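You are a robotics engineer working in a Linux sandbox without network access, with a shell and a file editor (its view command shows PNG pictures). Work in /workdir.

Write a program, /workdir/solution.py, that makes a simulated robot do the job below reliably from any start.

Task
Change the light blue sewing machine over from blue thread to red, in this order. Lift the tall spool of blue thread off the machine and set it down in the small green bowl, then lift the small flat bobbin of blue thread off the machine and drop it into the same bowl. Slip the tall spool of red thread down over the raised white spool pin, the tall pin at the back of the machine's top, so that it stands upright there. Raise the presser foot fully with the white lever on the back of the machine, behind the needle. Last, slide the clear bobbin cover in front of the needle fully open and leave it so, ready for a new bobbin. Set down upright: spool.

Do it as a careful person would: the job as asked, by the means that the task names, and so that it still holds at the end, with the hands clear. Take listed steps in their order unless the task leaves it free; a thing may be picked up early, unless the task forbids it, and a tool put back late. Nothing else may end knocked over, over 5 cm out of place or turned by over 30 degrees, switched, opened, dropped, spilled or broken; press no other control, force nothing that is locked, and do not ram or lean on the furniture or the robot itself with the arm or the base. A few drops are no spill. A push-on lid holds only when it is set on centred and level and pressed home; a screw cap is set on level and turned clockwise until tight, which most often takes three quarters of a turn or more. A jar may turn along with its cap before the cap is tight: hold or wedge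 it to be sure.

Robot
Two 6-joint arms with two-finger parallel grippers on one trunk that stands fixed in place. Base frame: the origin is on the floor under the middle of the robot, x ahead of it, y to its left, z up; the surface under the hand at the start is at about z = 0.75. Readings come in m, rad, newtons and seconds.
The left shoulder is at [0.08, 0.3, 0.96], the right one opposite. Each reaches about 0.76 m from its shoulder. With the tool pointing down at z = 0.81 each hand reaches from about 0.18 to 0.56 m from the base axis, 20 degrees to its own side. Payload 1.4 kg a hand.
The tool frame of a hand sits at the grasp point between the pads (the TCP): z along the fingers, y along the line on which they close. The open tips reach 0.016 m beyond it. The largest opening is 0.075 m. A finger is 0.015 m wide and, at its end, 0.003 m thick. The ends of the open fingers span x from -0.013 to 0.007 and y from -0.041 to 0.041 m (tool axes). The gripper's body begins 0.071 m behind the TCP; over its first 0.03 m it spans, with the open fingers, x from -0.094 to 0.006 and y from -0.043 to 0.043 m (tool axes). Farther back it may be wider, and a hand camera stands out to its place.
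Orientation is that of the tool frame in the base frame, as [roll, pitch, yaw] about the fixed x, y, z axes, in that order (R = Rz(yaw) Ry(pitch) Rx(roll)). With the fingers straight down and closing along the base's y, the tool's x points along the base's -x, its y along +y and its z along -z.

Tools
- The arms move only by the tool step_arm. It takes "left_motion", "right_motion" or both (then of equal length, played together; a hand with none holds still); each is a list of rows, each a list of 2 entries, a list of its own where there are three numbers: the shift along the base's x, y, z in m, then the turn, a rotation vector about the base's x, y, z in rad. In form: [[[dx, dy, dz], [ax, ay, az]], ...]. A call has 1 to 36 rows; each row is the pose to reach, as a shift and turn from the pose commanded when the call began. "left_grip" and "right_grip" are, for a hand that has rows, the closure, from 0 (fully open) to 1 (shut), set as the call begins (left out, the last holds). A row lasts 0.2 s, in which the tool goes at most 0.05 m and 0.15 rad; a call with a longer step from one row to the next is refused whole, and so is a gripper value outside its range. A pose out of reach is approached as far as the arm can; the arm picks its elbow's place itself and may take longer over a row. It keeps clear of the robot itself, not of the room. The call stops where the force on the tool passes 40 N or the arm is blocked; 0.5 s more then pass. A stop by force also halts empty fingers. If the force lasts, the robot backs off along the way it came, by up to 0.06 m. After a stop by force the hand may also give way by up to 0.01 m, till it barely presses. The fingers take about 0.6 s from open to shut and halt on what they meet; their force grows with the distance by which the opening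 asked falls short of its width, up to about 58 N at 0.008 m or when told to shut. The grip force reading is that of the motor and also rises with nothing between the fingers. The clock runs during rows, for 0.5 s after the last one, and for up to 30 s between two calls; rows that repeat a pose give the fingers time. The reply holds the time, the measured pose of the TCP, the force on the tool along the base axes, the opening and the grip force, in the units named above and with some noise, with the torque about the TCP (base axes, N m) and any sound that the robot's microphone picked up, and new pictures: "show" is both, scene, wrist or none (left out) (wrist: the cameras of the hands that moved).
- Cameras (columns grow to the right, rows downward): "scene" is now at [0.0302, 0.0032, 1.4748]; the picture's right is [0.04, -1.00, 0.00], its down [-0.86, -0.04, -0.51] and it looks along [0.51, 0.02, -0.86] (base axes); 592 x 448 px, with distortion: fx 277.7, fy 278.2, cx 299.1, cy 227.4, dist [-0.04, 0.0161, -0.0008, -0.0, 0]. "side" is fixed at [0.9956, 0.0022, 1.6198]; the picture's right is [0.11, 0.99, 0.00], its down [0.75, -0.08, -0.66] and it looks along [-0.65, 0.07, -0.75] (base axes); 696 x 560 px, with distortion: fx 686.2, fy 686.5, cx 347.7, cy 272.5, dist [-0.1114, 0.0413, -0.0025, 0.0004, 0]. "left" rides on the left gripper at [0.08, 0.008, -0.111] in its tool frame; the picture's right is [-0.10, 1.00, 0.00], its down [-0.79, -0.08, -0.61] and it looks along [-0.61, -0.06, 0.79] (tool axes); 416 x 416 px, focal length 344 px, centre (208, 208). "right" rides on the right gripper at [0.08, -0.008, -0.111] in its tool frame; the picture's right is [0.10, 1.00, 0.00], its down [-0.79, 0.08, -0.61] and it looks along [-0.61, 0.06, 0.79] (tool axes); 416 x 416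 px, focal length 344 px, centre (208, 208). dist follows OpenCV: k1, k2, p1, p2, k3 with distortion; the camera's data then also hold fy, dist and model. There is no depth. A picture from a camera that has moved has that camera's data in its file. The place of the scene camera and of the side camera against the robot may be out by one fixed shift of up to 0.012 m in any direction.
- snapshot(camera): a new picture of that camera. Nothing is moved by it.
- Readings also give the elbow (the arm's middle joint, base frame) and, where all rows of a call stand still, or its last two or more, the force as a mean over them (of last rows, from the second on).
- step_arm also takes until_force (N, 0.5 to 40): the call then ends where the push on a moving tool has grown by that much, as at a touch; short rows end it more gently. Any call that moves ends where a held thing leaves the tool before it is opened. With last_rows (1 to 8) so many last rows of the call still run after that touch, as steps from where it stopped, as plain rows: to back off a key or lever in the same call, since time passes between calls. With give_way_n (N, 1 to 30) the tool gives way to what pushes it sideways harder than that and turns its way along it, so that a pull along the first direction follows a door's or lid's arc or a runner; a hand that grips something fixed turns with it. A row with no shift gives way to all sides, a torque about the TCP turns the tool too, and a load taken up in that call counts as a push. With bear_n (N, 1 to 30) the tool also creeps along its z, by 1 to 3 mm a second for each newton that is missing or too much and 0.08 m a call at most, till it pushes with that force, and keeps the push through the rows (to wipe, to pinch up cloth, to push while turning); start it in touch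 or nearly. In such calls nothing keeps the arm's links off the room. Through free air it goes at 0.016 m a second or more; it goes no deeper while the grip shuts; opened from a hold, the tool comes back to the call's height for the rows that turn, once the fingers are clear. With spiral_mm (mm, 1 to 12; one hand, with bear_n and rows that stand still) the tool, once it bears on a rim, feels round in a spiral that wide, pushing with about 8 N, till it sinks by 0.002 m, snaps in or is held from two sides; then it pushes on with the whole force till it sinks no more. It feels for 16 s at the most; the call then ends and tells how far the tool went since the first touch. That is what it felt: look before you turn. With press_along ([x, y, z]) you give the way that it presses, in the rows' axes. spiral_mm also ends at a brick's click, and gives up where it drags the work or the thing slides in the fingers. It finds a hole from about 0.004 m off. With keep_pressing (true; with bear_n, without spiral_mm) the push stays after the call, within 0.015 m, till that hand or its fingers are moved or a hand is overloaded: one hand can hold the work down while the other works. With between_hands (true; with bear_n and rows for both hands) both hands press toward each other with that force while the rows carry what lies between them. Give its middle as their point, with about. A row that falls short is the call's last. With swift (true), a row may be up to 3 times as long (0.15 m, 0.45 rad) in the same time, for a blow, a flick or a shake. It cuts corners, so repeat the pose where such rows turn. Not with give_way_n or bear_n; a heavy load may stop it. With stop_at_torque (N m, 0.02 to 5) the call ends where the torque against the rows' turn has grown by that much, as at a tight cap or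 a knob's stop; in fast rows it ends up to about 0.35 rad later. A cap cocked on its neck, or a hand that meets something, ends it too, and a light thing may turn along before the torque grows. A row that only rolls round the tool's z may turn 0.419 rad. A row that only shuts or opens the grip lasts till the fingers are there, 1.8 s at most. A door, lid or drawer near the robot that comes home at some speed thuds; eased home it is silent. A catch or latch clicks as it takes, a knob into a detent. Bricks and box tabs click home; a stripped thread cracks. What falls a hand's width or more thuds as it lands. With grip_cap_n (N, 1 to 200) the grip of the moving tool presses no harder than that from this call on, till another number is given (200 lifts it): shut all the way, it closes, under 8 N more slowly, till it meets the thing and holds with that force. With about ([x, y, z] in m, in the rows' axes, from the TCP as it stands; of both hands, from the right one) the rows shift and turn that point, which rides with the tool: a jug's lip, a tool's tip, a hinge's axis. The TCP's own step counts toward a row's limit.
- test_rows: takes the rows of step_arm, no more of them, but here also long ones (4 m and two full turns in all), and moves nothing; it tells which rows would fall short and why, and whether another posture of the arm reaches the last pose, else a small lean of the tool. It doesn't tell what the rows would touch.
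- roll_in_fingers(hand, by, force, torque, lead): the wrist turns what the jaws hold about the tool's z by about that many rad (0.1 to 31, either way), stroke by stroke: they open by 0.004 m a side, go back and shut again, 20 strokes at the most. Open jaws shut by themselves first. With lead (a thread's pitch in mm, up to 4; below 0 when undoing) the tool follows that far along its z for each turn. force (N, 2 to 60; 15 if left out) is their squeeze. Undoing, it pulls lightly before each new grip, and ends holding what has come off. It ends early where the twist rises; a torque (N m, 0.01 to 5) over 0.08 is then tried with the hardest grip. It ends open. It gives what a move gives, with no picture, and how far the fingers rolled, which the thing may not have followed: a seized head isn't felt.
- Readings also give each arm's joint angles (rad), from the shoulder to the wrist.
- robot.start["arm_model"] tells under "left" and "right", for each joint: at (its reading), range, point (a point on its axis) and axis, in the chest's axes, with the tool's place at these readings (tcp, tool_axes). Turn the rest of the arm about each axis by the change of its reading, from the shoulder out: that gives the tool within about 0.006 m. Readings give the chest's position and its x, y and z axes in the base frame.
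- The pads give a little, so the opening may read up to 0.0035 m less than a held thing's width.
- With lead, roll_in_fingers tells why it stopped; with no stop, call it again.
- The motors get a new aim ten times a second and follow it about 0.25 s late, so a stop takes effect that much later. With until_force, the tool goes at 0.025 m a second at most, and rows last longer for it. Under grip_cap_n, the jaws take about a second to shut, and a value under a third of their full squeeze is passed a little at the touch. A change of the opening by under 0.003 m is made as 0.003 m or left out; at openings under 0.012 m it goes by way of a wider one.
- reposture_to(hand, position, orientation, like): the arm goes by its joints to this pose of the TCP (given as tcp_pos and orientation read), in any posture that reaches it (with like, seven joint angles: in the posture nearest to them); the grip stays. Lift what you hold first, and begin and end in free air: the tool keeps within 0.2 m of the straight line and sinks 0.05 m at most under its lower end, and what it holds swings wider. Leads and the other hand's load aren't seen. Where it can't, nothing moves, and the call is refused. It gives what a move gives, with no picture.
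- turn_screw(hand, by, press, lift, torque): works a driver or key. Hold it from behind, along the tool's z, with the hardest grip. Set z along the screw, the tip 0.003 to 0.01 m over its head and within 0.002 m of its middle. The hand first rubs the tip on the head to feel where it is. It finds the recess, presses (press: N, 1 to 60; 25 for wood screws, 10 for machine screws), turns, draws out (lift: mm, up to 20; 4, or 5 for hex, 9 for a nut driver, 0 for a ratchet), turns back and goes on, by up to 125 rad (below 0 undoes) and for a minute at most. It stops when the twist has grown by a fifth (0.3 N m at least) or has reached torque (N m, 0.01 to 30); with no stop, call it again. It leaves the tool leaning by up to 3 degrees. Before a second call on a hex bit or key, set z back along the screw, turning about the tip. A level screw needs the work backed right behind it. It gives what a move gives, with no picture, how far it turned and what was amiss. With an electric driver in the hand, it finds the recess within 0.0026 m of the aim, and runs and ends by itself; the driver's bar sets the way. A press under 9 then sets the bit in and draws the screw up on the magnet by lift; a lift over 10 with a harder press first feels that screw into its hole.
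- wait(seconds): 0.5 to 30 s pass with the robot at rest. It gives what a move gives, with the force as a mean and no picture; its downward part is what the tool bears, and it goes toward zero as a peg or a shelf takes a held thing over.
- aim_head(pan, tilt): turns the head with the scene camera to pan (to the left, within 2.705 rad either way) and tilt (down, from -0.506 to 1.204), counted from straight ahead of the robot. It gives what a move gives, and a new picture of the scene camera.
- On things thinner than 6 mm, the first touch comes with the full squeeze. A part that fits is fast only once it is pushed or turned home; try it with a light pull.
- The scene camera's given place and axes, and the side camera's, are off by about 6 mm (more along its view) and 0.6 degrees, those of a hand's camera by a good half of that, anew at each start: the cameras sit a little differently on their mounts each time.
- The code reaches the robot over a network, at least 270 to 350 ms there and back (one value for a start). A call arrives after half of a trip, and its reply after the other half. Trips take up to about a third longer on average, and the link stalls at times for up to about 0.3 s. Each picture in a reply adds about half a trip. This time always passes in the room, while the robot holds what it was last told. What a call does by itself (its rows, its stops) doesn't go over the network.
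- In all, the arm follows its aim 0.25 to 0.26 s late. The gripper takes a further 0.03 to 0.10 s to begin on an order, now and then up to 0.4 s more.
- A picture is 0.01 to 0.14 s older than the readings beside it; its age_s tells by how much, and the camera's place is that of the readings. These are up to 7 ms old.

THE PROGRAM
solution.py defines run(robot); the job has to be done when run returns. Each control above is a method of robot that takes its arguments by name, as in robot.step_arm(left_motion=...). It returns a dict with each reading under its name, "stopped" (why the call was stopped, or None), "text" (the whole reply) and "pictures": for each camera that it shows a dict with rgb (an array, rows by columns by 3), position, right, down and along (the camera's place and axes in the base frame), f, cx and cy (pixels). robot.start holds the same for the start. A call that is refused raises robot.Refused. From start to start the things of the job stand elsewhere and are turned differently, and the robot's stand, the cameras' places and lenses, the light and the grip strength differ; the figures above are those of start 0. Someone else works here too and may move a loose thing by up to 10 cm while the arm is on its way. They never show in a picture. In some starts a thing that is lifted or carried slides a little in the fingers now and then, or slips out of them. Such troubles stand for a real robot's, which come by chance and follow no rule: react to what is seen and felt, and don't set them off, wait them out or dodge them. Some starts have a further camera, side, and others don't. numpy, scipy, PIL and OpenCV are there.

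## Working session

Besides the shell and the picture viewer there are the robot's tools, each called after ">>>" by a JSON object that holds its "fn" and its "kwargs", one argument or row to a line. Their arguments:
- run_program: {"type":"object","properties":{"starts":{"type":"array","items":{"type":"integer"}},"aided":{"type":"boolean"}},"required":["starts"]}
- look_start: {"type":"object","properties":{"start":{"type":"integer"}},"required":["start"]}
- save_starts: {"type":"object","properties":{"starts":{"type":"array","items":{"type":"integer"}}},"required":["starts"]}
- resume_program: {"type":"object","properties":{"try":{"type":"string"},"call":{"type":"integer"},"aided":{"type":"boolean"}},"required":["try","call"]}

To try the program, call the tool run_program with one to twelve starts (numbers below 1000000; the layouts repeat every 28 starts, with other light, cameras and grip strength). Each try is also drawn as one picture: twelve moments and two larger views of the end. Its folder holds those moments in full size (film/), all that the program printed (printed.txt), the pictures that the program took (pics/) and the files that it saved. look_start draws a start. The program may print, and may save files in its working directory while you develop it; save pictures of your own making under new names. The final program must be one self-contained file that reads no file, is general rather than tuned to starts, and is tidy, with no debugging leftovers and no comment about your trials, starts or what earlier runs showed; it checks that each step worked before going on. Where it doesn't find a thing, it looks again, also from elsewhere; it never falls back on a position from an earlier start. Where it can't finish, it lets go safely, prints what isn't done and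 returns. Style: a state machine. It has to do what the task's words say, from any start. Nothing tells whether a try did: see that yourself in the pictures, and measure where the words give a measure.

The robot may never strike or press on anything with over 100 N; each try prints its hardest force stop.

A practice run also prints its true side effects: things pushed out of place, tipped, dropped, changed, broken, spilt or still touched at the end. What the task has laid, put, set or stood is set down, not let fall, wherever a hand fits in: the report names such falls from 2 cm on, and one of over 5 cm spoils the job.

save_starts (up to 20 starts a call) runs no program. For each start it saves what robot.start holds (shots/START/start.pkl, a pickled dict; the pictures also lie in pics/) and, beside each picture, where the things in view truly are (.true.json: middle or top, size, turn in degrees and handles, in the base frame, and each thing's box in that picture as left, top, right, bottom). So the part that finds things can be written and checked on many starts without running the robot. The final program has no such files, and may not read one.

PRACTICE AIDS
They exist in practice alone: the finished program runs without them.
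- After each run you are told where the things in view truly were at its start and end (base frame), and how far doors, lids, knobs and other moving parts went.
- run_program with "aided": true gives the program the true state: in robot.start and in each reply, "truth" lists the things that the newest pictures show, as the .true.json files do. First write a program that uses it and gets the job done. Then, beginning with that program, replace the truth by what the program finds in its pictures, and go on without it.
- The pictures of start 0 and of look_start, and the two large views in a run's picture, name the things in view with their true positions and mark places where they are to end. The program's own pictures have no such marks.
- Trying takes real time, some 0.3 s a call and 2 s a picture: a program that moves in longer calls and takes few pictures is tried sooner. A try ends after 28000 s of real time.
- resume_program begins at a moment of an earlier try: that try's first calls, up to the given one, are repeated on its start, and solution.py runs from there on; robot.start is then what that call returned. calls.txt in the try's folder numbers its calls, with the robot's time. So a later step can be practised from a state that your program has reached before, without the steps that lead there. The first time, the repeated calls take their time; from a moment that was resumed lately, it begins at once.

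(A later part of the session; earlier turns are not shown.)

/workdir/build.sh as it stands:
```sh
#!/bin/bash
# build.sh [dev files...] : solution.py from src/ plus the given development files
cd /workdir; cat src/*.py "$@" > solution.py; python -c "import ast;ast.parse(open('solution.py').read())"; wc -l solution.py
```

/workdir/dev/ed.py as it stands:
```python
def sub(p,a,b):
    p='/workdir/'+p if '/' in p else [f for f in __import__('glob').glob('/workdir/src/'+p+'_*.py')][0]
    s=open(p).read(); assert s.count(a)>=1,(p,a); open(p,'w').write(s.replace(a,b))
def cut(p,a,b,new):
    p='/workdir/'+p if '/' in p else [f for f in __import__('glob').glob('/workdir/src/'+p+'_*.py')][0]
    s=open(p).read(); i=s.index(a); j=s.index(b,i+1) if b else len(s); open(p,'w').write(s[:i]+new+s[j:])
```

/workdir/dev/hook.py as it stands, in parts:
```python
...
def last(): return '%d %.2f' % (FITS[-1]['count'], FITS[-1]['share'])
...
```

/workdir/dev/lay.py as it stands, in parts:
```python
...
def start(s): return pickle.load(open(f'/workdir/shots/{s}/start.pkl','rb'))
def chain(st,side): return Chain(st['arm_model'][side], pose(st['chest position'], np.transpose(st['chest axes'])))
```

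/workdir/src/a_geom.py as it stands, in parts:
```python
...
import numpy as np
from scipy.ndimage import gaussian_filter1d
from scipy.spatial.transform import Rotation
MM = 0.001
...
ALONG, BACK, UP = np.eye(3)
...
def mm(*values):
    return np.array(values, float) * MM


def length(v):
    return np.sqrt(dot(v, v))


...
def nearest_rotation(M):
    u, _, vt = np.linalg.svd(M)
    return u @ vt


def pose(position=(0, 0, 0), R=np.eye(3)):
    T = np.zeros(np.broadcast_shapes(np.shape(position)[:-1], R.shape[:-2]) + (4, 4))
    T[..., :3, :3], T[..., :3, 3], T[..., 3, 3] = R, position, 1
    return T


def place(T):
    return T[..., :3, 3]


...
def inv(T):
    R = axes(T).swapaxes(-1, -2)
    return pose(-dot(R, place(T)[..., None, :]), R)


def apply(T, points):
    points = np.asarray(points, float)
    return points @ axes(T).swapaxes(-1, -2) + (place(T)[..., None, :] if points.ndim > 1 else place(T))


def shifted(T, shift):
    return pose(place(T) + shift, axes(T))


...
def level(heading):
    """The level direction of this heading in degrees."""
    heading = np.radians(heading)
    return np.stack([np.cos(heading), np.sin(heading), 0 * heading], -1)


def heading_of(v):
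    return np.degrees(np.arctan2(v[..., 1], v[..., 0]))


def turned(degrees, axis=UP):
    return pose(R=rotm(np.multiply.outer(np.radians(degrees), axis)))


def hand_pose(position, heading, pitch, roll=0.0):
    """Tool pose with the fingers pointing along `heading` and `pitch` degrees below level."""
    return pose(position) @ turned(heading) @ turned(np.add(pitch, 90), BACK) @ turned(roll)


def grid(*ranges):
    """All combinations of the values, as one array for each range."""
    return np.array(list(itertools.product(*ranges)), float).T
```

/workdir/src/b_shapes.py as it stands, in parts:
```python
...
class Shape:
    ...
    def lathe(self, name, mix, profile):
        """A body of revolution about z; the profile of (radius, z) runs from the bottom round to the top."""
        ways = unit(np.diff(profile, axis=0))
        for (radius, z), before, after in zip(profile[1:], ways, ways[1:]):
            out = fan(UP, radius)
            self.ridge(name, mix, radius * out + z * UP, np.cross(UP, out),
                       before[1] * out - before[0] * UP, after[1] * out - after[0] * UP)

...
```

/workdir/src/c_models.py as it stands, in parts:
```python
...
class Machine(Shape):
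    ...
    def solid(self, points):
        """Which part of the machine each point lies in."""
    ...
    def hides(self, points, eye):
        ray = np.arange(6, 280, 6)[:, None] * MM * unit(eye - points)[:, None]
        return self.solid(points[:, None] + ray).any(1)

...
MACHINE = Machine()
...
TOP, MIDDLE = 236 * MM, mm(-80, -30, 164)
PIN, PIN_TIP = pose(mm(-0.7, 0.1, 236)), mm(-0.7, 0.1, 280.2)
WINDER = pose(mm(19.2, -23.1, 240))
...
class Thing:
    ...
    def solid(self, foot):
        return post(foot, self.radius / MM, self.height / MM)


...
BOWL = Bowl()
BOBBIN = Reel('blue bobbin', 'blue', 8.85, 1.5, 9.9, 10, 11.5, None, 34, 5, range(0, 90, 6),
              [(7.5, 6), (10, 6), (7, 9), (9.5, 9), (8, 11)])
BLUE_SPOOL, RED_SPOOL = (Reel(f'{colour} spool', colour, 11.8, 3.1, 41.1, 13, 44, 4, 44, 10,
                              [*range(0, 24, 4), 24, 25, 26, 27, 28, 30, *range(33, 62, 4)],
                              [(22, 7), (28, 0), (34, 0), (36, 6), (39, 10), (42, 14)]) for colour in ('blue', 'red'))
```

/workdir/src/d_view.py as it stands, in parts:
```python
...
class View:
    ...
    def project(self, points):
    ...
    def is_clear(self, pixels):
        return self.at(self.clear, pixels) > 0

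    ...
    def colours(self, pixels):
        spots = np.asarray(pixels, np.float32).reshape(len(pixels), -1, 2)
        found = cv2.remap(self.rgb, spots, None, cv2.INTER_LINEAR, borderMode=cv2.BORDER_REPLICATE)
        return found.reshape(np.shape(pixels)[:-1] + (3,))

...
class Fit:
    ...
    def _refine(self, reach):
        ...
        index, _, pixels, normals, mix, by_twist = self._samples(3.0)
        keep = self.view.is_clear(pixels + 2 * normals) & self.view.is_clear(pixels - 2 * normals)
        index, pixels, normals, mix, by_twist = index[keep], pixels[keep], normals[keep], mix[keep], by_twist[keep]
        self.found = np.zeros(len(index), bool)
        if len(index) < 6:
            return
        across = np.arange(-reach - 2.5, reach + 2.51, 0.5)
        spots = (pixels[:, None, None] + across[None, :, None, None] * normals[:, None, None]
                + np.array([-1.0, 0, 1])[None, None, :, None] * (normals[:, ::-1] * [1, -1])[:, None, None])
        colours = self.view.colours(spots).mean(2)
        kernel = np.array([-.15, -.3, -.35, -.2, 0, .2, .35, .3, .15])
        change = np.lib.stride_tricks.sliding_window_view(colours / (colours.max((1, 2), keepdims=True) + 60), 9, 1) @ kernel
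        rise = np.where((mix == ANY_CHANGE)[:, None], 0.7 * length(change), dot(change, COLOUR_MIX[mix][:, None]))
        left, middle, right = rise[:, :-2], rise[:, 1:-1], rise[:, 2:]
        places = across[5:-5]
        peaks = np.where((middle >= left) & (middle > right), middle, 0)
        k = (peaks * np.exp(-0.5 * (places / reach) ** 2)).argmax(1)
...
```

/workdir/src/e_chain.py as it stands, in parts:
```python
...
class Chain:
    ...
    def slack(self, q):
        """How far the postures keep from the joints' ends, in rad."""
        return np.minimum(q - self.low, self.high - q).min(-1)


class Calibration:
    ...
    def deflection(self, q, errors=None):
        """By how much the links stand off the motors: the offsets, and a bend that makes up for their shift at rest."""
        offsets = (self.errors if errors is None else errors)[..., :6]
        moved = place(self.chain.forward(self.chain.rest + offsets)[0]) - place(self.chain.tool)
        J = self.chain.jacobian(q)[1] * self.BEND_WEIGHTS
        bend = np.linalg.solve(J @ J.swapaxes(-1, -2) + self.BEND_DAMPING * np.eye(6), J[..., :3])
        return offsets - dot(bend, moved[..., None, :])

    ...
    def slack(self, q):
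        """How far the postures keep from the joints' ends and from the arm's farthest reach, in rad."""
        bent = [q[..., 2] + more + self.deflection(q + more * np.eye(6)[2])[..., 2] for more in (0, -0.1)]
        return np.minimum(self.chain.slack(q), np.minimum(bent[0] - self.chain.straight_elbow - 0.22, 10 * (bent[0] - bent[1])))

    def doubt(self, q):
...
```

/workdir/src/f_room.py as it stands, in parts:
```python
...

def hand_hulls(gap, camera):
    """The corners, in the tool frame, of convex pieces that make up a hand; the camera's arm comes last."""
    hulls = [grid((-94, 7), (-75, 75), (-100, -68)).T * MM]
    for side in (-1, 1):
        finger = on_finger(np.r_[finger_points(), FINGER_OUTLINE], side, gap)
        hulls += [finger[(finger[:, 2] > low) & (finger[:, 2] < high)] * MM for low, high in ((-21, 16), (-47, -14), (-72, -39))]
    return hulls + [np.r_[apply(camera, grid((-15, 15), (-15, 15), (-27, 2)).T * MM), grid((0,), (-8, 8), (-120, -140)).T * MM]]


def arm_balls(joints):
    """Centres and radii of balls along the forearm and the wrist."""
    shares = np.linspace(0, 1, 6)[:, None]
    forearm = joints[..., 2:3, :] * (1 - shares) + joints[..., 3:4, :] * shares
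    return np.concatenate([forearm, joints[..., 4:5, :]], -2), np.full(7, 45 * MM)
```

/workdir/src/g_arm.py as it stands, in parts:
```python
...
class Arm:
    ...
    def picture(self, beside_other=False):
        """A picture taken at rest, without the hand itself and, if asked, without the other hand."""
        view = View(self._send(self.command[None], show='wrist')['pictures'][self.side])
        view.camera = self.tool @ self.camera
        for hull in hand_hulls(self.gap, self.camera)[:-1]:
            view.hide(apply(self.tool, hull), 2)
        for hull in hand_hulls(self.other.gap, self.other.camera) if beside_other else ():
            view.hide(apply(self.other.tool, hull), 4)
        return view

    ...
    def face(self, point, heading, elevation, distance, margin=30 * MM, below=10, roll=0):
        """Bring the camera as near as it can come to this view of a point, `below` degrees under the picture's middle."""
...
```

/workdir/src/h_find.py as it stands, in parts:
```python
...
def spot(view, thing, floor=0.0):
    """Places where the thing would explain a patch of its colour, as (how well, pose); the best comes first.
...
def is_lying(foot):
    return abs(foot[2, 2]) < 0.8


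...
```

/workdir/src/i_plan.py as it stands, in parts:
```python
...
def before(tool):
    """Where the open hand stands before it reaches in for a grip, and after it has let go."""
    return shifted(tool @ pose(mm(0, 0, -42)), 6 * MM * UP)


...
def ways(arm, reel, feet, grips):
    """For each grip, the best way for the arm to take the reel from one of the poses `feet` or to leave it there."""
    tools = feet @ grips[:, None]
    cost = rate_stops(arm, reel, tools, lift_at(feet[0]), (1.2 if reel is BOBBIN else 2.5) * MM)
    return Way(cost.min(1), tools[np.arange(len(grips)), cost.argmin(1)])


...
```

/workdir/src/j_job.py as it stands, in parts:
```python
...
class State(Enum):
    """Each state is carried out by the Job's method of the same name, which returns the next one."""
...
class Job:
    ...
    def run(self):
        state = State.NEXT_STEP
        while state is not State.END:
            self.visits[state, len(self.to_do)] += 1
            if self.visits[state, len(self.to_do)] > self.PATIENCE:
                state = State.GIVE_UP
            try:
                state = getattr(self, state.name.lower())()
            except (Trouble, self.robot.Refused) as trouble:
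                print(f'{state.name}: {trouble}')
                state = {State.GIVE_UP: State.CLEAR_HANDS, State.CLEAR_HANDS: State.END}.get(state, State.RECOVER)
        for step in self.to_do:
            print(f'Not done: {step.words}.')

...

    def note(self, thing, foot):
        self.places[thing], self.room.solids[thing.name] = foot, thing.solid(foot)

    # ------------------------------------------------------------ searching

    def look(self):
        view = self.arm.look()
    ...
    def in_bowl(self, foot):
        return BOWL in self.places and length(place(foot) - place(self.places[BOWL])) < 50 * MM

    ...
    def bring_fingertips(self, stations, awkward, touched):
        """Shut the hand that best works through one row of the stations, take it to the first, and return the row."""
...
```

```bash
cd /workdir && ./build.sh && python - <<'E'
import ast,re,collections
src=open('solution.py').read();t=ast.parse(src)
words=collections.Counter(re.findall(r'[A-Za-z_]\w*',re.sub(r'""".*?"""|#.*','',src,flags=0)))
names=set()
for n in ast.walk(t):
    if isinstance(n,(ast.FunctionDef,ast.ClassDef)): names.add(n.name)
    elif isinstance(n,ast.Name) and isinstance(n.ctx,ast.Store): names.add(n.id)
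    elif isinstance(n,ast.Attribute) and isinstance(n.ctx,ast.Store): names.add(n.attr)
    elif isinstance(n,ast.arg): names.add(n.arg)
print(sorted(n for n in names if words[n]<2))
for f in ast.walk(t):
    if isinstance(f,ast.FunctionDef):
        st={n.id for n in ast.walk(f) if isinstance(n,ast.Name) and isinstance(n.ctx,ast.Store)}|{a.arg for a in f.args.args}
        ld={n.id for n in ast.walk(f) if isinstance(n,ast.Name) and isinstance(n.ctx,ast.Load)}
        if st-ld-{'_','self'}: print(f.name,st-ld-{'_','self'})
L=src.split('\n');print(collections.Counter(min(len(l)//5*5,140) for l in L if len(l)>=115))
for i,l in enumerate(L):
    if len(l)>124: print(i+1,len(l),l.strip()[:60])
E
sed -n 30,140p src/a_geom.py; sed -n 1,75p src/e_chain.py
```

```text
1971 solution.py
['aim_at_pin', 'carry', 'check_bowl', 'clear_hands', 'drop_in_bowl', 'give_up', 'grasp', 'next_step', 'open_cover', 'raise_foot', 'recover', 'slip_on_pin', 'stand_in_bowl', 'stand_on_top', 'survey']
patch {'eye'}
Counter({115: 47, 120: 16, 125: 10, 130: 2})
509 125 self.camera = pose(picture['position'], nearest_rotation(np.
544 132 return self.is_clear(self.project(apply(inv(self.camera), po
664 125 change = np.lib.stride_tricks.sliding_window_view(colours / 
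819 128 return np.minimum(self.chain.slack(q), np.minimum(bent[0] - 
941 129 hulls += [finger[(finger[:, 2] > low) & (finger[:, 2] < high
942 128 return hulls + [np.r_[apply(camera, grid((-15, 15), (-15, 15
1190 127 hopeful = (length(apply(tools, mm(0, 0, -185)) - self.should
1283 125 views = ((5, 28, 420, 0), (35, 18, 340, 12), (-10, 35, 340, 
1578 127 for arm in sorted(self.arms, key=lambda arm: length(point - 
1603 125 yield from [foot for score, foot in spot(view, thing) if sco
1619 125 seats = [seat for seat in (PIN, WINDER) if length(place(seat
1875 133 helper.face(PIN_TIP, heading_of(seated[:3, 2]) + (swing if h
    return np.sqrt(dot(v, v))


def unit(v):
    v = np.asarray(v, float)
    return v / np.maximum(length(v), 1e-12)[..., None]


def dot(a, b):
    return np.einsum('...i,...i', a, b)


def skew(v):
    return np.cross(np.eye(3), np.asarray(v, float)[..., None, :])


def rotm(v):
    K, half_turns = skew(v), length(v)[..., None, None] / np.pi
    return np.eye(3) + np.sinc(half_turns) * K + 0.5 * np.sinc(half_turns / 2) ** 2 * (K @ K)


def rotv(R):
    return Rotation.from_matrix(R.reshape(-1, 3, 3)).as_rotvec().reshape(R.shape[:-1])


def nearest_rotation(M):
    u, _, vt = np.linalg.svd(M)
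    return u @ vt


def pose(position=(0, 0, 0), R=np.eye(3)):
    T = np.zeros(np.broadcast_shapes(np.shape(position)[:-1], R.shape[:-2]) + (4, 4))
    T[..., :3, :3], T[..., :3, 3], T[..., 3, 3] = R, position, 1
    return T


def place(T):
    return T[..., :3, 3]


def axes(T):
    return T[..., :3, :3]


def inv(T):
    R = axes(T).swapaxes(-1, -2)
    return pose(-dot(R, place(T)[..., None, :]), R)


def apply(T, points):
    points = np.asarray(points, float)
    return points @ axes(T).swapaxes(-1, -2) + (place(T)[..., None, :] if points.ndim > 1 else place(T))


def shifted(T, shift):
    return pose(place(T) + shift, axes(T))


def twist_pose(d):
    return pose(d[..., :3], rotm(d[..., 3:]))


def pose_twist(T):
    return np.concatenate([place(T), rotv(axes(T))], -1)


def difference(A, B):
    """The shift and the turn, along the outer frame's axes, that take pose B to pose A."""
    return np.concatenate([place(A) - place(B), rotv(axes(A) @ axes(B).swapaxes(-1, -2))], -1)


def between(A, B, shares):
    step = np.outer(shares, difference(B, A))
    return pose(place(A) + step[:, :3], rotm(step[:, 3:]) @ axes(A))


def spread(shift, turn):
    """Covariance of a twist from standard deviations in mm and degrees."""
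    return np.diag(np.r_[np.ones(3) * shift * MM, np.ones(3) * turn * DEGREE] ** 2 + 1e-14)


def carried(covariance, T):
    """The covariance of a twist in the frame T, as one in the frame that T is given in."""
    A = np.block([[axes(T), skew(place(T)) @ axes(T)], [np.zeros((3, 3)), axes(T)]])
    return A @ covariance @ A.T


def level(heading):
    """The level direction of this heading in degrees."""
    heading = np.radians(heading)
    return np.stack([np.cos(heading), np.sin(heading), 0 * heading], -1)


def heading_of(v):
    return np.degrees(np.arctan2(v[..., 1], v[..., 0]))


def turned(degrees, axis=UP):
    return pose(R=rotm(np.multiply.outer(np.radians(degrees), axis)))


def hand_pose(position, heading, pitch, roll=0.0):
    """Tool pose with the fingers pointing along `heading` and `pitch` degrees below level."""
    return pose(position) @ turned(heading) @ turned(np.add(pitch, 90), BACK) @ turned(roll)


def grid(*ranges):
    """All combinations of the values, as one array for each range."""
    return np.array(list(itertools.product(*ranges)), float).T


# ---------------------------------------------------------------- kinematics and calibration

class Chain:
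    """An arm's joints as the robot describes them. Takes one posture or a stack of them."""

    WEIGHTS = np.array([1, 1, 1, 0.2, 0.2, 0.2])

    def __init__(self, model, chest):
        self.used = np.flatnonzero(np.any(model['axis'], 1))
        self.rest = np.array(model['at'])[self.used]
        self.points = apply(chest, model['point'])[self.used]
        self.ways = unit(model['axis'])[self.used] @ axes(chest).T
        self.tool = chest @ pose(model['tcp'], nearest_rotation(np.transpose(model['tool_axes'])))
        self.screws = np.zeros((6, 4, 4))
        self.screws[:, :3, :3], self.screws[:, :3, 3] = skew(self.ways), np.cross(self.points, self.ways)
        self.low, self.high = np.array(model['range'])[self.used].T + [[0.05], [-0.05]]
        upper_arm, forearm = unit(np.diff(self.points[1:4], axis=0))
        self.straight_elbow = self.rest[2] - np.arccos(upper_arm @ forearm)
        self.low[2] = self.straight_elbow + 0.3
        self.elbow_up = np.where(np.arange(6) == 2, self.straight_elbow + 0.02, -np.inf)

    def forward(self, q):
        """The tool's pose, and a point on and the direction of each joint's axis."""
        angles = (q - self.rest)[..., None, None]
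        links = np.eye(4) + np.sin(angles) * self.screws + (1 - np.cos(angles)) * (self.screws @ self.screws)
        for j in range(1, 6):
            links[..., j, :, :] = links[..., j - 1, :, :] @ links[..., j, :, :]
        return (links[..., 5, :, :] @ self.tool, dot(axes(links), self.points[:, None]) + place(links),
                dot(axes(links), self.ways[:, None]))

    def jacobian(self, q):
        """The tool's pose, and for each joint the shift and turn that it gives the tool."""
        tool, points, ways = self.forward(q)
        return tool, np.concatenate([np.cross(ways, place(tool)[..., None, :] - points), ways], -1)

    def solve(self, target, q, limited=True):
        """The postures for the target poses, starting from q, and whether they get there."""
        shape = target.shape[:-2]
        q, target = np.broadcast_to(q, shape + (6,)).reshape(-1, 6).copy(), target.reshape(-1, 4, 4)
        busy, size = np.arange(len(q)), np.zeros(len(q))
        for _ in range(30):
            tool, J = self.jacobian(q[busy])
            miss = difference(target[busy], tool) * self.WEIGHTS
            size[busy] = length(miss)
            J = J * self.WEIGHTS
            damping = (2e-5 + 0.05 * size[busy] ** 2)[:, None, None] * np.eye(6)
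            step = np.linalg.solve(J @ J.swapaxes(1, 2) + damping, J @ miss[..., None])[..., 0]
            new = q[busy] + step * np.minimum(1, 0.4 / (np.abs(step).max(1, keepdims=True) + 1e-9))
            new = np.clip(new, self.low, self.high) if limited else np.maximum(new, self.elbow_up)
            moving = length(new - q[busy]) > 2e-4
            q[busy], busy = new, busy[moving]
            if not len(busy):
                break
        return q.reshape(shape + (6,)), size.reshape(shape) < 0.5 * MM

    def sharpened(self, q, reading):
        """Coarse joint readings, bettered by the finer reading of the tool's pose."""
        tool, J = self.jacobian(q)
        weights = np.repeat([5, 0.6], 3)
        J = J * weights
        return q + np.linalg.solve(J @ J.T + np.eye(6), J @ (difference(reading, tool) * weights))

    def slack(self, q):
        """How far the postures keep from the joints' ends, in rad."""
        return np.minimum(q - self.low, self.high - q).min(-1)


class Calibration:
    """Where an arm's hand truly is in the machine's frame, learnt from poses measured with its camera.

    The errors are the joints' offsets, a twist of the arm's root and a twist of the tool. What they leave over is
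    taken as a smooth function of the posture (a Gaussian process).
    """

    PRIOR = np.diag(np.r_[np.radians([.6, .6, .6, 4.5, 2, 2.5]), mm(9, 9, 9), np.radians([.6, .6, 1]),
```

```bash
cd /workdir && awk 'length>120 {print FILENAME": "$0}' src/*.py | sed 's/^src.\(.\)[^:]*:/\1/'
```

```text
c         self.rests += list(pose(self.radius * UP) @ turned(np.arange(0, 180, 15)) @ turned(90, BACK) @ pose(-self.middle))
d         self.camera = pose(picture['position'], nearest_rotation(np.c_[picture['right'], picture['down'], picture['along']]))
d         return self.is_clear(self.project(apply(inv(self.camera), point))) and not MACHINE.hides(point[None], place(self.camera))[0]
d         change = np.lib.stride_tricks.sliding_window_view(colours / (colours.max((1, 2), keepdims=True) + 60), 9, 1) @ kernel
e         return np.minimum(self.chain.slack(q), np.minimum(bent[0] - self.chain.straight_elbow - 0.22, 10 * (bent[0] - bent[1])))
f         hulls += [finger[(finger[:, 2] > low) & (finger[:, 2] < high)] * MM for low, high in ((-21, 16), (-47, -14), (-72, -39))]
f     return hulls + [np.r_[apply(camera, grid((-15, 15), (-15, 15), (-27, 2)).T * MM), grid((0,), (-8, 8), (-120, -140)).T * MM]]
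g         hopeful = (length(apply(tools, mm(0, 0, -185)) - self.shoulder) < self.SPAN) & (place(tools @ self.camera)[..., 2] > 0)
g         """Bring the camera as near as it can come to this view of a point, `below` degrees under the picture's middle."""
g         sights = hand_pose(point, heading + swing, elevation + rise, roll) @ pose(-np.outer(distance + farther * MM, UP))
g         views = ((5, 28, 420, 0), (35, 18, 340, 12), (-10, 35, 340, -12), (15, 8, 300, 0), (25, 30, 400, 0), (0, 15, 380, 8))
h                 on_machine = MACHINE.solid(np.r_[middle[:2], 30 * MM if height == floor else TOP - 6 * MM]) != MACHINE.AIR
h     """Where the picture shows the spool pin's tip. The pin mirrors the machine's blue, unless it is lit too brightly."""
h     """A spool's pose, shifted to midway between the thread's two sides. A sheen makes its side seem to lie farther in."""
h     """The pose of a thing that rests within about `doubt` mm of `foot`, or None if the picture does not show it there."""
j         self.outlooks = itertools.cycle([(camera, None) for camera in self.cameras] + [('scene', 0.35), ('scene', -0.35)])
j         for arm in sorted(self.arms, key=lambda arm: length(point - arm.shoulder) - 0.15 * (arm is self.arm) - bool(arm.load)):
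j             yield from [foot for score, foot in spot(view, thing) if score > 0.25 and length(place(foot) - MIDDLE) < 0.5][:2]
j                 seats = [seat for seat in (PIN, WINDER) if length(place(seat) - place(foot)) < 5 * MM and not is_lying(foot)]
j         helper.face(PIN_TIP, heading_of(seated[:3, 2]) + (swing if helper.side == 'right' else -swing), elevation, 210 * MM, 20 * MM)
j         outside, under, raised = self.bring_fingertips(stations, (pitch / 15) ** 2 + ((heading + 90) / 40) ** 2, 'lever')
```

```bash
cd /workdir/dev && python - <<'E'
from ed import *
sub('c','''        self.rests += list(pose(self.radius * UP) @ turned(np.arange(0, 180, 15)) @ turned(90, BACK) @ pose(-self.middle))
''','''        lying = pose(self.radius * UP) @ turned(90, BACK) @ pose(-self.middle)
        self.rests += list(turned(np.arange(0, 180, 15)) @ lying)
''')
sub('d','''        self.camera = pose(picture['position'], nearest_rotation(np.c_[picture['right'], picture['down'], picture['along']]))
''','''        ways = np.c_[picture['right'], picture['down'], picture['along']]
        self.camera = pose(picture['position'], nearest_rotation(ways))
''')
sub('d','''        return self.is_clear(self.project(apply(inv(self.camera), point))) and not MACHINE.hides(point[None], place(self.camera))[0]
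''','''        pixel = self.project(apply(inv(self.camera), point))
        return self.is_clear(pixel) and not MACHINE.hides(point[None], place(self.camera))[0]
''')
sub('d','''        change = np.lib.stride_tricks.sliding_window_view(colours / (colours.max((1, 2), keepdims=True) + 60), 9, 1) @ kernel
''','''        change = sliding_window_view(colours / (colours.max((1, 2), keepdims=True) + 60), 9, 1) @ kernel
''')
sub('a','from scipy.ndimage','from numpy.lib.stride_tricks import sliding_window_view\nfrom scipy.ndimage')
sub('d','''                + np.array([-1.0, 0, 1])''','''                 + np.array([-1.0, 0, 1])''')
sub('e','''        bent = [q[..., 2] + more + self.deflection(q + more * np.eye(6)[2])[..., 2] for more in (0, -0.1)]
        return np.minimum(self.chain.slack(q), np.minimum(bent[0] - self.chain.straight_elbow - 0.22, 10 * (bent[0] - bent[1])))
''','''        bent, eased = (q[..., 2] + more + self.deflection(q + more * np.eye(6)[2])[..., 2] for more in (0, -0.1))
        return np.min([self.chain.slack(q), bent - self.chain.straight_elbow - 0.22, 10 * (bent - eased)], 0)
''')
sub('f','''        hulls += [finger[(finger[:, 2] > low) & (finger[:, 2] < high)] * MM for low, high in ((-21, 16), (-47, -14), (-72, -39))]
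    return hulls + [np.r_[apply(camera, grid((-15, 15), (-15, 15), (-27, 2)).T * MM), grid((0,), (-8, 8), (-120, -140)).T * MM]]
''','''        for low, high in ((-21, 16), (-47, -14), (-72, -39)):
            hulls.append(finger[(finger[:, 2] > low) & (finger[:, 2] < high)] * MM)
    return hulls
''')
sub('f','''def hand_hulls(gap, camera):
    """The corners, in the tool frame, of convex pieces that make up a hand; the camera's arm comes last."""''','''def hand_hulls(gap):
    """The corners, in the tool frame, of convex pieces that make up a hand."""''')
sub('f','''def arm_balls(''','''def camera_hull(camera):
    """The corners, in the tool frame, of a hand's camera with its stalk."""
    return np.r_[apply(camera, grid((-15, 15), (-15, 15), (-27, 2)).T * MM), grid((0,), (-8, 8), (-120, -140)).T * MM]


def arm_balls(''')
sub('g','hand_hulls(self.gap, self.camera)[:-1]','hand_hulls(self.gap)')
sub('g','hand_hulls(self.other.gap, self.other.camera) if','hand_hulls(self.other.gap) + [camera_hull(self.other.camera)] if')
sub('g','''        hopeful = (length(apply(tools, mm(0, 0, -185)) - self.shoulder) < self.SPAN) & (place(tools @ self.camera)[..., 2] > 0)
        left = np.array(hopeful.all(-1))
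''','''        wrists, cameras = apply(tools, mm(0, 0, -185)), place(tools @ self.camera)
        left = np.array(((length(wrists - self.shoulder) < self.SPAN) & (cameras[..., 2] > 0)).all(-1))
''')
sub('g','''"""Bring the camera as near as it can come to this view of a point, `below` degrees under the picture's middle."""''','''"""Bring the camera as near as it can to this view of a point, `below` degrees under the picture's middle."""''')
sub('g','''        sights = hand_pose(point, heading + swing, elevation + rise, roll) @ pose(-np.outer(distance + farther * MM, UP))
''','''        drawn_back = pose(-np.outer(distance + farther * MM, UP))
        sights = hand_pose(point, heading + swing, elevation + rise, roll) @ drawn_back
''')
sub('g','''        views = ((5, 28, 420, 0), (35, 18, 340, 12), (-10, 35, 340, -12), (15, 8, 300, 0), (25, 30, 400, 0), (0, 15, 380, 8))
        for swing, elevation, distance, roll in views:
''','''        for swing, elevation, distance, roll in ((5, 28, 420, 0), (35, 18, 340, 12), (-10, 35, 340, -12),
                                                 (15, 8, 300, 0), (25, 30, 400, 0), (0, 15, 380, 8)):
''')
sub('h','''                on_machine = MACHINE.solid(np.r_[middle[:2], 30 * MM if height == floor else TOP - 6 * MM]) != MACHINE.AIR
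''','''                beneath = np.r_[middle[:2], 30 * MM if height == floor else TOP - 6 * MM]
                on_machine = MACHINE.solid(beneath) != MACHINE.AIR
''')
sub('h','''The pin mirrors the machine's blue, unless it is lit too brightly.''','''The pin mirrors the machine's blue, unless it is brightly lit.''')
sub('h','''"""A spool's pose, shifted to midway between the thread's two sides. A sheen makes its side seem to lie farther in."""''','''"""A spool's pose, set midway between the thread's two sides. A sheen makes its side seem to lie farther in."""''')
sub('h','''"""The pose of a thing that rests within about `doubt` mm of `foot`, or None if the picture does not show it there."""''','''"""The pose of a thing that rests within about `doubt` mm of `foot`, or None if it does not show there."""''')
sub('j','''        self.outlooks = itertools.cycle([(camera, None) for camera in self.cameras] + [('scene', 0.35), ('scene', -0.35)])
''','''        self.outlooks = itertools.cycle([(name, None) for name in self.cameras] + [('scene', 0.35), ('scene', -0.35)])
''')
sub('j','''        for arm in sorted(self.arms, key=lambda arm: length(point - arm.shoulder) - 0.15 * (arm is self.arm) - bool(arm.load)):
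''','''        def effort(arm):
            return length(point - arm.shoulder) - 0.15 * (arm is self.arm) - bool(arm.load)
        for arm in sorted(self.arms, key=effort):
''')
sub('j','''            yield from [foot for score, foot in spot(view, thing) if score > 0.25 and length(place(foot) - MIDDLE) < 0.5][:2]
''','''            likely = [foot for score, foot in spot(view, thing) if score > 0.25 and length(place(foot) - MIDDLE) < 0.5]
            yield from likely[:2]
''')
sub('j','''                seats = [seat for seat in (PIN, WINDER) if length(place(seat) - place(foot)) < 5 * MM and not is_lying(foot)]
                return self.note(thing, seats[0] if seats else foot)
''','''                seats = [seat for seat in (PIN, WINDER) if length(place(seat) - place(foot)) < 5 * MM]
                return self.note(thing, seats[0] if seats and not is_lying(foot) else foot)
''')
sub('j','''        helper.face(PIN_TIP, heading_of(seated[:3, 2]) + (swing if helper.side == 'right' else -swing), elevation, 210 * MM, 20 * MM)
''','''        heading = heading_of(seated[:3, 2]) + (swing if helper.side == 'right' else -swing)
        helper.face(PIN_TIP, heading, elevation, 210 * MM, 20 * MM)
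''')
sub('j','''        outside, under, raised = self.bring_fingertips(stations, (pitch / 15) ** 2 + ((heading + 90) / 40) ** 2, 'lever')
''','''        awkward = (pitch / 15) ** 2 + ((heading + 90) / 40) ** 2
        outside, under, raised = self.bring_fingertips(stations, awkward, 'lever')
''')
E
cd ..; awk 'length>120 {print FILENAME": "$0}' src/*.py; grep -n "= lambda" src/*.py; grep -n "def before\|before =\|before," src/*.py; tail -c 60 src/[a-i]_*.py | cat -A | grep -c '^\$$'
```

```text
src/d_view.py:62:        ramp = lambda value, start, end: np.clip((value - start) / (end - start), 0, 1)
src/d_view.py:114:        at = lambda p: self.view.project(apply(self.pose, p))
src/g_arm.py:46:        value = lambda name: np.array(reply[f'{self.side}_{name}'], float)
src/g_arm.py:272:        cost = lambda *way: length(np.diff(way, axis=0) * [2, 2, 1.5, 1, 1, 0.5]).sum()
src/b_shapes.py:50:        for (radius, z), before, after in zip(profile[1:], ways, ways[1:]):
src/g_arm.py:88:        before = postures[np.abs(postures[:, 0] - postures[-1, 0]) > 3 * self.PLAY[0]]
src/i_plan.py:14:def before(tool):
26
```

```bash
cd /workdir/dev && python - <<'E'
from ed import *
sub('j','''    def note(self, thing, foot):
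        self.places[thing], self.room.solids[thing.name] = foot, thing.solid(foot)
''','''    def note(self, thing, foot):
        """Remember where a thing rests; a spool that stands in the bowl has moved along with it."""
        if thing is BOWL and self.reel is BOBBIN and self.in_bowl(self.places[BLUE_SPOOL]):
            self.note(BLUE_SPOOL, shifted(self.places[BLUE_SPOOL], place(foot) - place(self.places[BOWL])))
        self.places[thing], self.room.solids[thing.name] = foot, thing.solid(foot)
''')
sub('j','except (Trouble, self.robot.Refused) as trouble:','except (Trouble, self.robot.Refused, np.linalg.LinAlgError) as trouble:')
sub('g','''        before = postures[np.abs(postures[:, 0] - postures[-1, 0]) > 3 * self.PLAY[0]]
        self.q = before[-1] if len(before) else self.q
''','''        came_from = postures[np.abs(postures[:, 0] - postures[-1, 0]) > 3 * self.PLAY[0]]
        self.q = came_from[-1] if len(came_from) else self.q
''')
sub('b','''        for (radius, z), before, after in zip(profile[1:], ways, ways[1:]):''','''        for (radius, z), below, above in zip(profile[1:], ways, ways[1:]):''')
sub('b','before[1] * out - before[0] * UP, after[1] * out - after[0] * UP','below[1] * out - below[0] * UP, above[1] * out - above[0] * UP')
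E
cat > moved.py <<'E'

# fake: the bowl (with the spool) was moved while the arm is on its way
STEPS = STEPS[:3]
_carry = Job.carry; MOVED = []
def _c(s):
    r = _carry(s)
    if r in (State.DROP_IN_BOWL, State.STAND_IN_BOWL) and r not in MOVED:
        MOVED.append(r); k = int(s.robot.start['pictures']['scene']['rgb'].sum()) + len(MOVED)
        d = (40 + k % 55) * MM * level(k * 37 % 360)
        if place(s.places[BOWL])[0] + d[0] > -0.29 or place(s.places[BOWL])[0] + d[0] < -0.40: d[0] *= 0.2
        s.note(BOWL, shifted(s.places[BOWL], d)); print('MOVED', d * 1e3)
    return r
Job.carry = _c
E
cd ..; ./build.sh dev/hook.py dev/moved.py
```

```text
2083 solution.py
```

>>> {"fn": "run_program", "kwargs": {
  "starts": [119,120,121,122],
  "aided": true
}}

```text
start 119: the program ran to its end; ended at 321 s after 120 calls; force stops 0; side effects: none; picture: runs/039_start119/film.png
truly, at the start (base frame, m): thread spool middle [0.65, 0.017, 1.008], turned 0.0 degrees; small bowl middle [0.322, -0.165, 0.773], turned 104.0 degrees; wound bobbin middle [0.67, -0.006, 0.996], turned 0.0 degrees; thread spool middle [0.677, 0.135, 0.772], turned -92.0 degrees; spool pin seat top [0.65, 0.017, 0.986], turned 0.0 degrees; presser foot lever middle [0.501, 0.059, 0.885], turned to -0.0 degrees (shut 0.0, open 55.0); bobbin cover middle [0.503, -0.041, 0.816], slid to 0.0 (shut 0.0, open 0.034); empty bobbin middle [0.545, -0.3, 0.756], turned 0.0 degrees; wound bobbin middle [0.535, -0.18, 0.756], turned 0.0 degrees; dotted cotton patch middle [0.602, -0.436, 0.751], its own corners [[0.539, -0.524, 0.751], [0.667, -0.518, 0.751], [0.662, -0.351, 0.751], [0.535, -0.358, 0.752]], 100% lying open; stitch dial middle [0.574, -0.07, 0.947], turned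 to 40.0 degrees (shut 0.0, open 280.0); presser foot middle [0.5, 0.012, 0.843], slid to -0.0 (shut 0.0, open 0.008); sewing machine middle [0.573, -0.013, 0.875], turned 0.0 degrees; thread spool middle [0.725, -0.29, 0.772], turned 0.0 degrees; reverse lever middle [0.655, -0.063, 0.851], slid to -0.0 (shut 0.0, open 0.012); accessory drawer middle [0.615, -0.035, 0.767], slid to 0.0 (shut 0.0, open 0.06)
truly, at the end (base frame, m): thread spool middle [0.322, -0.163, 0.779], turned -69.0 degrees; small bowl middle [0.322, -0.165, 0.773], turned 105.0 degrees; wound bobbin middle [0.32, -0.186, 0.765], turned 46.0 degrees; thread spool middle [0.677, 0.135, 0.772], turned -92.0 degrees; spool pin seat top [0.65, 0.017, 0.986], turned 0.0 degrees; presser foot lever middle [0.501, 0.059, 0.885], turned to -0.0 degrees (shut 0.0, open 55.0); bobbin cover middle [0.503, -0.041, 0.816], slid to 0.0 (shut 0.0, open 0.034); tension dial middle [0.517, -0.054, 0.954], turned to 80.0 degrees (shut 0.0, open 160.0); stitch dial middle [0.574, -0.07, 0.947], turned to 40.0 degrees (shut 0.0, open 280.0); empty bobbin middle [0.545, -0.3, 0.756], turned 0.0 degrees; wound bobbin middle [0.535, -0.18, 0.756], turned 0.0 degrees; presser foot middle [0.5, 0.012, 0.843], slid to -0.0 (shut 0.0, open 0.008)
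truly, parts that move: presser foot lever turns from 0 (shut) to 55 (open) degrees: -0 at the start, -0 to -0 on the way, -0 at the end; bobbin cover slides from 0 (shut) to 34 (open) mm: 0 at the start, 0 to 0 on the way, 0 at the end; stitch dial turns from 0 (shut) to 280 (open) degrees: 40 at the start, 40 to 40 on the way, 40 at the end; presser foot slides from 0 (shut) to 8 (open) mm: -0 at the start, -0 to -0 on the way, -0 at the end; reverse lever slides from 0 (shut) to 12 (open) mm: -0 at the start, -0 to -0 on the way, -0 at the end; accessory drawer slides from 0 (shut) to 60 (open) mm: 0 at the start, 0 to 0 on the way, 0 at the end; spool pin slides from 0 (shut) to 32 (open) mm: 32 at the start, 32 to 32 on the way, 32 at the end; winder spindle turns from 0 (shut) to 360 (open) degrees: -0 at the start, -0.2 to -0 on the way, -0.1 at the end
MOVED [ 9.5 63.1  0. ]
STAND_IN_BOWL: the bowl is not where it was
MOVED [ 0. 80.  0.]
DROP_IN_BOWL: the bowl is not where it was

start 120: the program ran to its end; ended at 216 s after 91 calls; force stops 0; side effects: none; picture: runs/039_start120/film.png
truly, at the start (base frame, m): thread spool middle [0.65, -0.033, 1.008], turned 0.0 degrees; small bowl middle [0.306, -0.103, 0.773], turned 13.0 degrees; wound bobbin middle [0.67, -0.056, 0.996], turned 0.0 degrees; thread spool middle [0.691, 0.116, 0.772], turned -77.0 degrees; spool pin seat top [0.65, -0.033, 0.986], turned 0.0 degrees; presser foot lever middle [0.501, 0.009, 0.885], turned to -0.0 degrees (shut 0.0, open 55.0); bobbin cover middle [0.503, -0.091, 0.816], slid to 0.0 (shut 0.0, open 0.034); empty bobbin middle [0.545, -0.35, 0.756], turned 0.0 degrees; wound bobbin middle [0.535, -0.23, 0.756], turned 0.0 degrees; stitch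 dial middle [0.574, -0.12, 0.947], turned to 40.0 degrees (shut 0.0, open 280.0); presser foot middle [0.5, -0.038, 0.843], slid to -0.0 (shut 0.0, open 0.008); dotted cotton patch middle [0.602, -0.486, 0.751], its own corners [[0.539, -0.574, 0.751], [0.667, -0.568, 0.751], [0.662, -0.401, 0.751], [0.535, -0.408, 0.752]], 100% lying open; sewing machine middle [0.573, -0.063, 0.875], turned 0.0 degrees; thread spool middle [0.725, -0.34, 0.772], turned 0.0 degrees; power switch middle [0.713, -0.091, 0.853], slid to -0.0 (shut 0.0, open 0.01); winder spindle middle [0.67, -0.056, 0.995], turned to -0.0 degrees (shut 0.0, open 360.0)
truly, at the end (base frame, m): thread spool middle [0.296, -0.103, 0.779], turned 50.0 degrees; small bowl middle [0.306, -0.103, 0.773], turned 13.0 degrees; wound bobbin middle [0.306, -0.122, 0.763], turned 40.0 degrees; thread spool middle [0.691, 0.116, 0.772], turned -77.0 degrees; spool pin seat top [0.65, -0.033, 0.986], turned 0.0 degrees; presser foot lever middle [0.501, 0.009, 0.885], turned to -0.0 degrees (shut 0.0, open 55.0); bobbin cover middle [0.503, -0.091, 0.816], slid to 0.0 (shut 0.0, open 0.034); tension dial middle [0.517, -0.104, 0.954], turned to 80.0 degrees (shut 0.0, open 160.0); stitch dial middle [0.574, -0.12, 0.947], turned to 40.0 degrees (shut 0.0, open 280.0); needle bar middle [0.502, -0.051, 0.873], slid to 0.0002 (shut 0.0, open 0.022); wound bobbin middle [0.535, -0.23, 0.756], turned 0.0 degrees; presser foot middle [0.5, -0.038, 0.843], slid to -0.0 (shut 0.0, open 0.008); empty bobbin middle [0.545, -0.35, 0.756], turned 0.0 degrees; sewing machine middle [0.573, -0.063, 0.875], turned 0.0 degrees
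truly, parts that move: presser foot lever turns from 0 (shut) to 55 (open) degrees: -0 at the start, -0 to -0 on the way, -0 at the end; bobbin cover slides from 0 (shut) to 34 (open) mm: 0 at the start, 0 to 0 on the way, 0 at the end; stitch dial turns from 0 (shut) to 280 (open) degrees: 40 at the start, 40 to 40 on the way, 40 at the end; presser foot slides from 0 (shut) to 8 (open) mm: -0 at the start, -0 to -0 on the way, -0 at the end; power switch slides from 0 (shut) to 10 (open) mm: -0 at the start, -0 to -0 on the way, -0 at the end; winder spindle turns from 0 (shut) to 360 (open) degrees: -0 at the start, -0.3 to -0 on the way, -0.3 at the end; handwheel turns from 0 (shut) to 360 (open) degrees: -0 at the start, -0 to -0 on the way, 0 at the end; tension dial turns from 0 (shut) to 160 (open) degrees: 80 at the start, 80 to 80 on the way, 80 at the end
MOVED [-18.2   4.8   0. ]
MOVED [-15.3 -51.4   0. ]
DROP_IN_BOWL: the bowl is not where it was

start 121: the program ran to its end; ended at 232 s after 97 calls; force stops 0; side effects: none; picture: runs/039_start121/film.png
truly, at the start (base frame, m): thread spool middle [0.65, -0.033, 1.008], turned 0.0 degrees; small bowl middle [0.332, -0.178, 0.773], turned -52.0 degrees; wound bobbin middle [0.67, -0.056, 0.996], turned 0.0 degrees; thread spool middle [0.691, 0.018, 0.772], turned -174.0 degrees; spool pin seat top [0.65, -0.033, 0.986], turned 0.0 degrees; presser foot lever middle [0.501, 0.009, 0.885], turned to -0.0 degrees (shut 0.0, open 55.0); bobbin cover middle [0.503, -0.091, 0.816], slid to 0.0 (shut 0.0, open 0.034); wound bobbin middle [0.535, -0.23, 0.756], turned 0.0 degrees; empty bobbin middle [0.545, -0.35, 0.756], turned 0.0 degrees; stitch dial middle [0.574,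 -0.12, 0.947], turned to 40.0 degrees (shut 0.0, open 280.0); presser foot middle [0.5, -0.038, 0.843], slid to -0.0 (shut 0.0, open 0.008); dotted cotton patch middle [0.602, -0.486, 0.751], its own corners [[0.539, -0.574, 0.751], [0.667, -0.568, 0.751], [0.662, -0.401, 0.751], [0.535, -0.408, 0.752]], 100% lying open; sewing machine middle [0.573, -0.063, 0.875], turned 0.0 degrees; reverse lever middle [0.655, -0.113, 0.851], slid to -0.0 (shut 0.0, open 0.012); thread spool middle [0.725, -0.34, 0.772], turned 0.0 degrees; power switch middle [0.713, -0.091, 0.853], slid to -0.0 (shut 0.0, open 0.01)
truly, at the end (base frame, m): thread spool middle [0.328, -0.175, 0.779], turned 59.0 degrees; small bowl middle [0.332, -0.178, 0.773], turned -52.0 degrees; wound bobbin middle [0.333, -0.197, 0.763], turned 45.0 degrees; thread spool middle [0.691, 0.018, 0.772], turned -174.0 degrees; spool pin seat top [0.65, -0.033, 0.986], turned 0.0 degrees; presser foot lever middle [0.501, 0.009, 0.885], turned to -0.0 degrees (shut 0.0, open 55.0); bobbin cover middle [0.503, -0.091, 0.816], slid to 0.0 (shut 0.0, open 0.034); tension dial middle [0.517, -0.104, 0.954], turned to 80.0 degrees (shut 0.0, open 160.0); stitch dial middle [0.574, -0.12, 0.947], turned to 40.0 degrees (shut 0.0, open 280.0); needle bar middle [0.502, -0.051, 0.873], slid to 0.0002 (shut 0.0, open 0.022); wound bobbin middle [0.535, -0.23, 0.756], turned 0.0 degrees; empty bobbin middle [0.545, -0.35, 0.756], turned 0.0 degrees; presser foot middle [0.5, -0.038, 0.843], slid to -0.0 (shut 0.0, open 0.008); sewing machine middle [0.573, -0.063, 0.875], turned 0.0 degrees
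truly, parts that move: presser foot lever turns from 0 (shut) to 55 (open) degrees: -0 at the start, -0 to -0 on the way, -0 at the end; bobbin cover slides from 0 (shut) to 34 (open) mm: 0 at the start, 0 to 0 on the way, 0 at the end; stitch dial turns from 0 (shut) to 280 (open) degrees: 40 at the start, 40 to 40 on the way, 40 at the end; presser foot slides from 0 (shut) to 8 (open) mm: -0 at the start, -0 to -0 on the way, -0 at the end; reverse lever slides from 0 (shut) to 12 (open) mm: -0 at the start, -0 to -0 on the way, -0 at the end; power switch slides from 0 (shut) to 10 (open) mm: -0 at the start, -0 to -0 on the way, -0 at the end; handwheel turns from 0 (shut) to 360 (open) degrees: -0 at the start, -0 to -0 on the way, 0 at the end; tension dial turns from 0 (shut) to 160 (open) degrees: 80 at the start, 80 to 80 on the way, 80 at the end
MOVED [  8.6 -66.3   0. ]
MOVED [ 15.  -27.4   0. ]
DROP_IN_BOWL: the bowl is not where it was

start 122: the program ran to its end; ended at 325 s after 121 calls; force stops 0; side effects: none; picture: runs/039_start122/film.png
truly, at the start (base frame, m): thread spool middle [0.65, -0.033, 1.008], turned 0.0 degrees; small bowl middle [0.335, -0.189, 0.773], turned -94.0 degrees; wound bobbin middle [0.67, -0.056, 0.996], turned 0.0 degrees; thread spool middle [0.713, 0.114, 0.772], turned -57.0 degrees; spool pin seat top [0.65, -0.033, 0.986], turned 0.0 degrees; presser foot lever middle [0.501, 0.009, 0.885], turned to -0.0 degrees (shut 0.0, open 55.0); wound bobbin middle [0.535, -0.23, 0.756], turned 0.0 degrees; empty bobbin middle [0.545, -0.35, 0.756], turned 0.0 degrees; stitch dial middle [0.574, -0.12, 0.947], turned to 40.0 degrees (shut 0.0, open 280.0); presser foot middle [0.5, -0.038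, 0.843], slid to -0.0 (shut 0.0, open 0.008); dotted cotton patch middle [0.602, -0.486, 0.751], its own corners [[0.539, -0.574, 0.751], [0.667, -0.568, 0.751], [0.662, -0.401, 0.751], [0.535, -0.408, 0.752]], 100% lying open; sewing machine middle [0.573, -0.063, 0.875], turned 0.0 degrees; accessory drawer middle [0.615, -0.085, 0.767], slid to 0.0 (shut 0.0, open 0.06); thread spool middle [0.725, -0.34, 0.772], turned 0.0 degrees; power switch middle [0.713, -0.091, 0.853], slid to -0.0 (shut 0.0, open 0.01); winder spindle middle [0.67, -0.056, 0.995], turned to -0.0 degrees (shut 0.0, open 360.0)
truly, at the end (base frame, m): thread spool middle [0.336, -0.194, 0.779], turned -130.0 degrees; small bowl middle [0.335, -0.189, 0.773], turned -94.0 degrees; wound bobbin middle [0.321, -0.213, 0.767], turned 12.0 degrees; thread spool middle [0.713, 0.114, 0.772], turned -57.0 degrees; spool pin seat top [0.65, -0.033, 0.986], turned 0.0 degrees; presser foot lever middle [0.501, 0.009, 0.885], turned to -0.0 degrees (shut 0.0, open 55.0); bobbin cover middle [0.503, -0.091, 0.816], slid to 0.0 (shut 0.0, open 0.034); tension dial middle [0.517, -0.104, 0.954], turned to 80.0 degrees (shut 0.0, open 160.0); stitch dial middle [0.574, -0.12, 0.947], turned to 40.0 degrees (shut 0.0, open 280.0); wound bobbin middle [0.535, -0.23, 0.756], turned 0.0 degrees; presser foot middle [0.5, -0.038, 0.843], slid to -0.0 (shut 0.0, open 0.008); empty bobbin middle [0.545, -0.35, 0.756], turned 0.0 degrees; sewing machine middle [0.573, -0.063, 0.875], turned 0.0 degrees
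truly, parts that move: presser foot lever turns from 0 (shut) to 55 (open) degrees: -0 at the start, -0 to -0 on the way, -0 at the end; stitch dial turns from 0 (shut) to 280 (open) degrees: 40 at the start, 40 to 40 on the way, 40 at the end; presser foot slides from 0 (shut) to 8 (open) mm: -0 at the start, -0 to -0 on the way, -0 at the end; accessory drawer slides from 0 (shut) to 60 (open) mm: 0 at the start, 0 to 0 on the way, 0 at the end; power switch slides from 0 (shut) to 10 (open) mm: -0 at the start, -0 to -0 on the way, -0 at the end; winder spindle turns from 0 (shut) to 360 (open) degrees: -0 at the start, -0 to -0 on the way, -0 at the end; handwheel turns from 0 (shut) to 360 (open) degrees: -0 at the start, -0 to -0 on the way, -0 at the end; bobbin cover slides from 0 (shut) to 34 (open) mm: 0 at the start, 0 to 0 on the way, 0 at the end
MOVED [ 11.9 -13.7   0. ]
STAND_IN_BOWL: the bowl is not where it was
MOVED [11.3 25.2  0. ]
DROP_IN_BOWL: the bowl is not where it was
```

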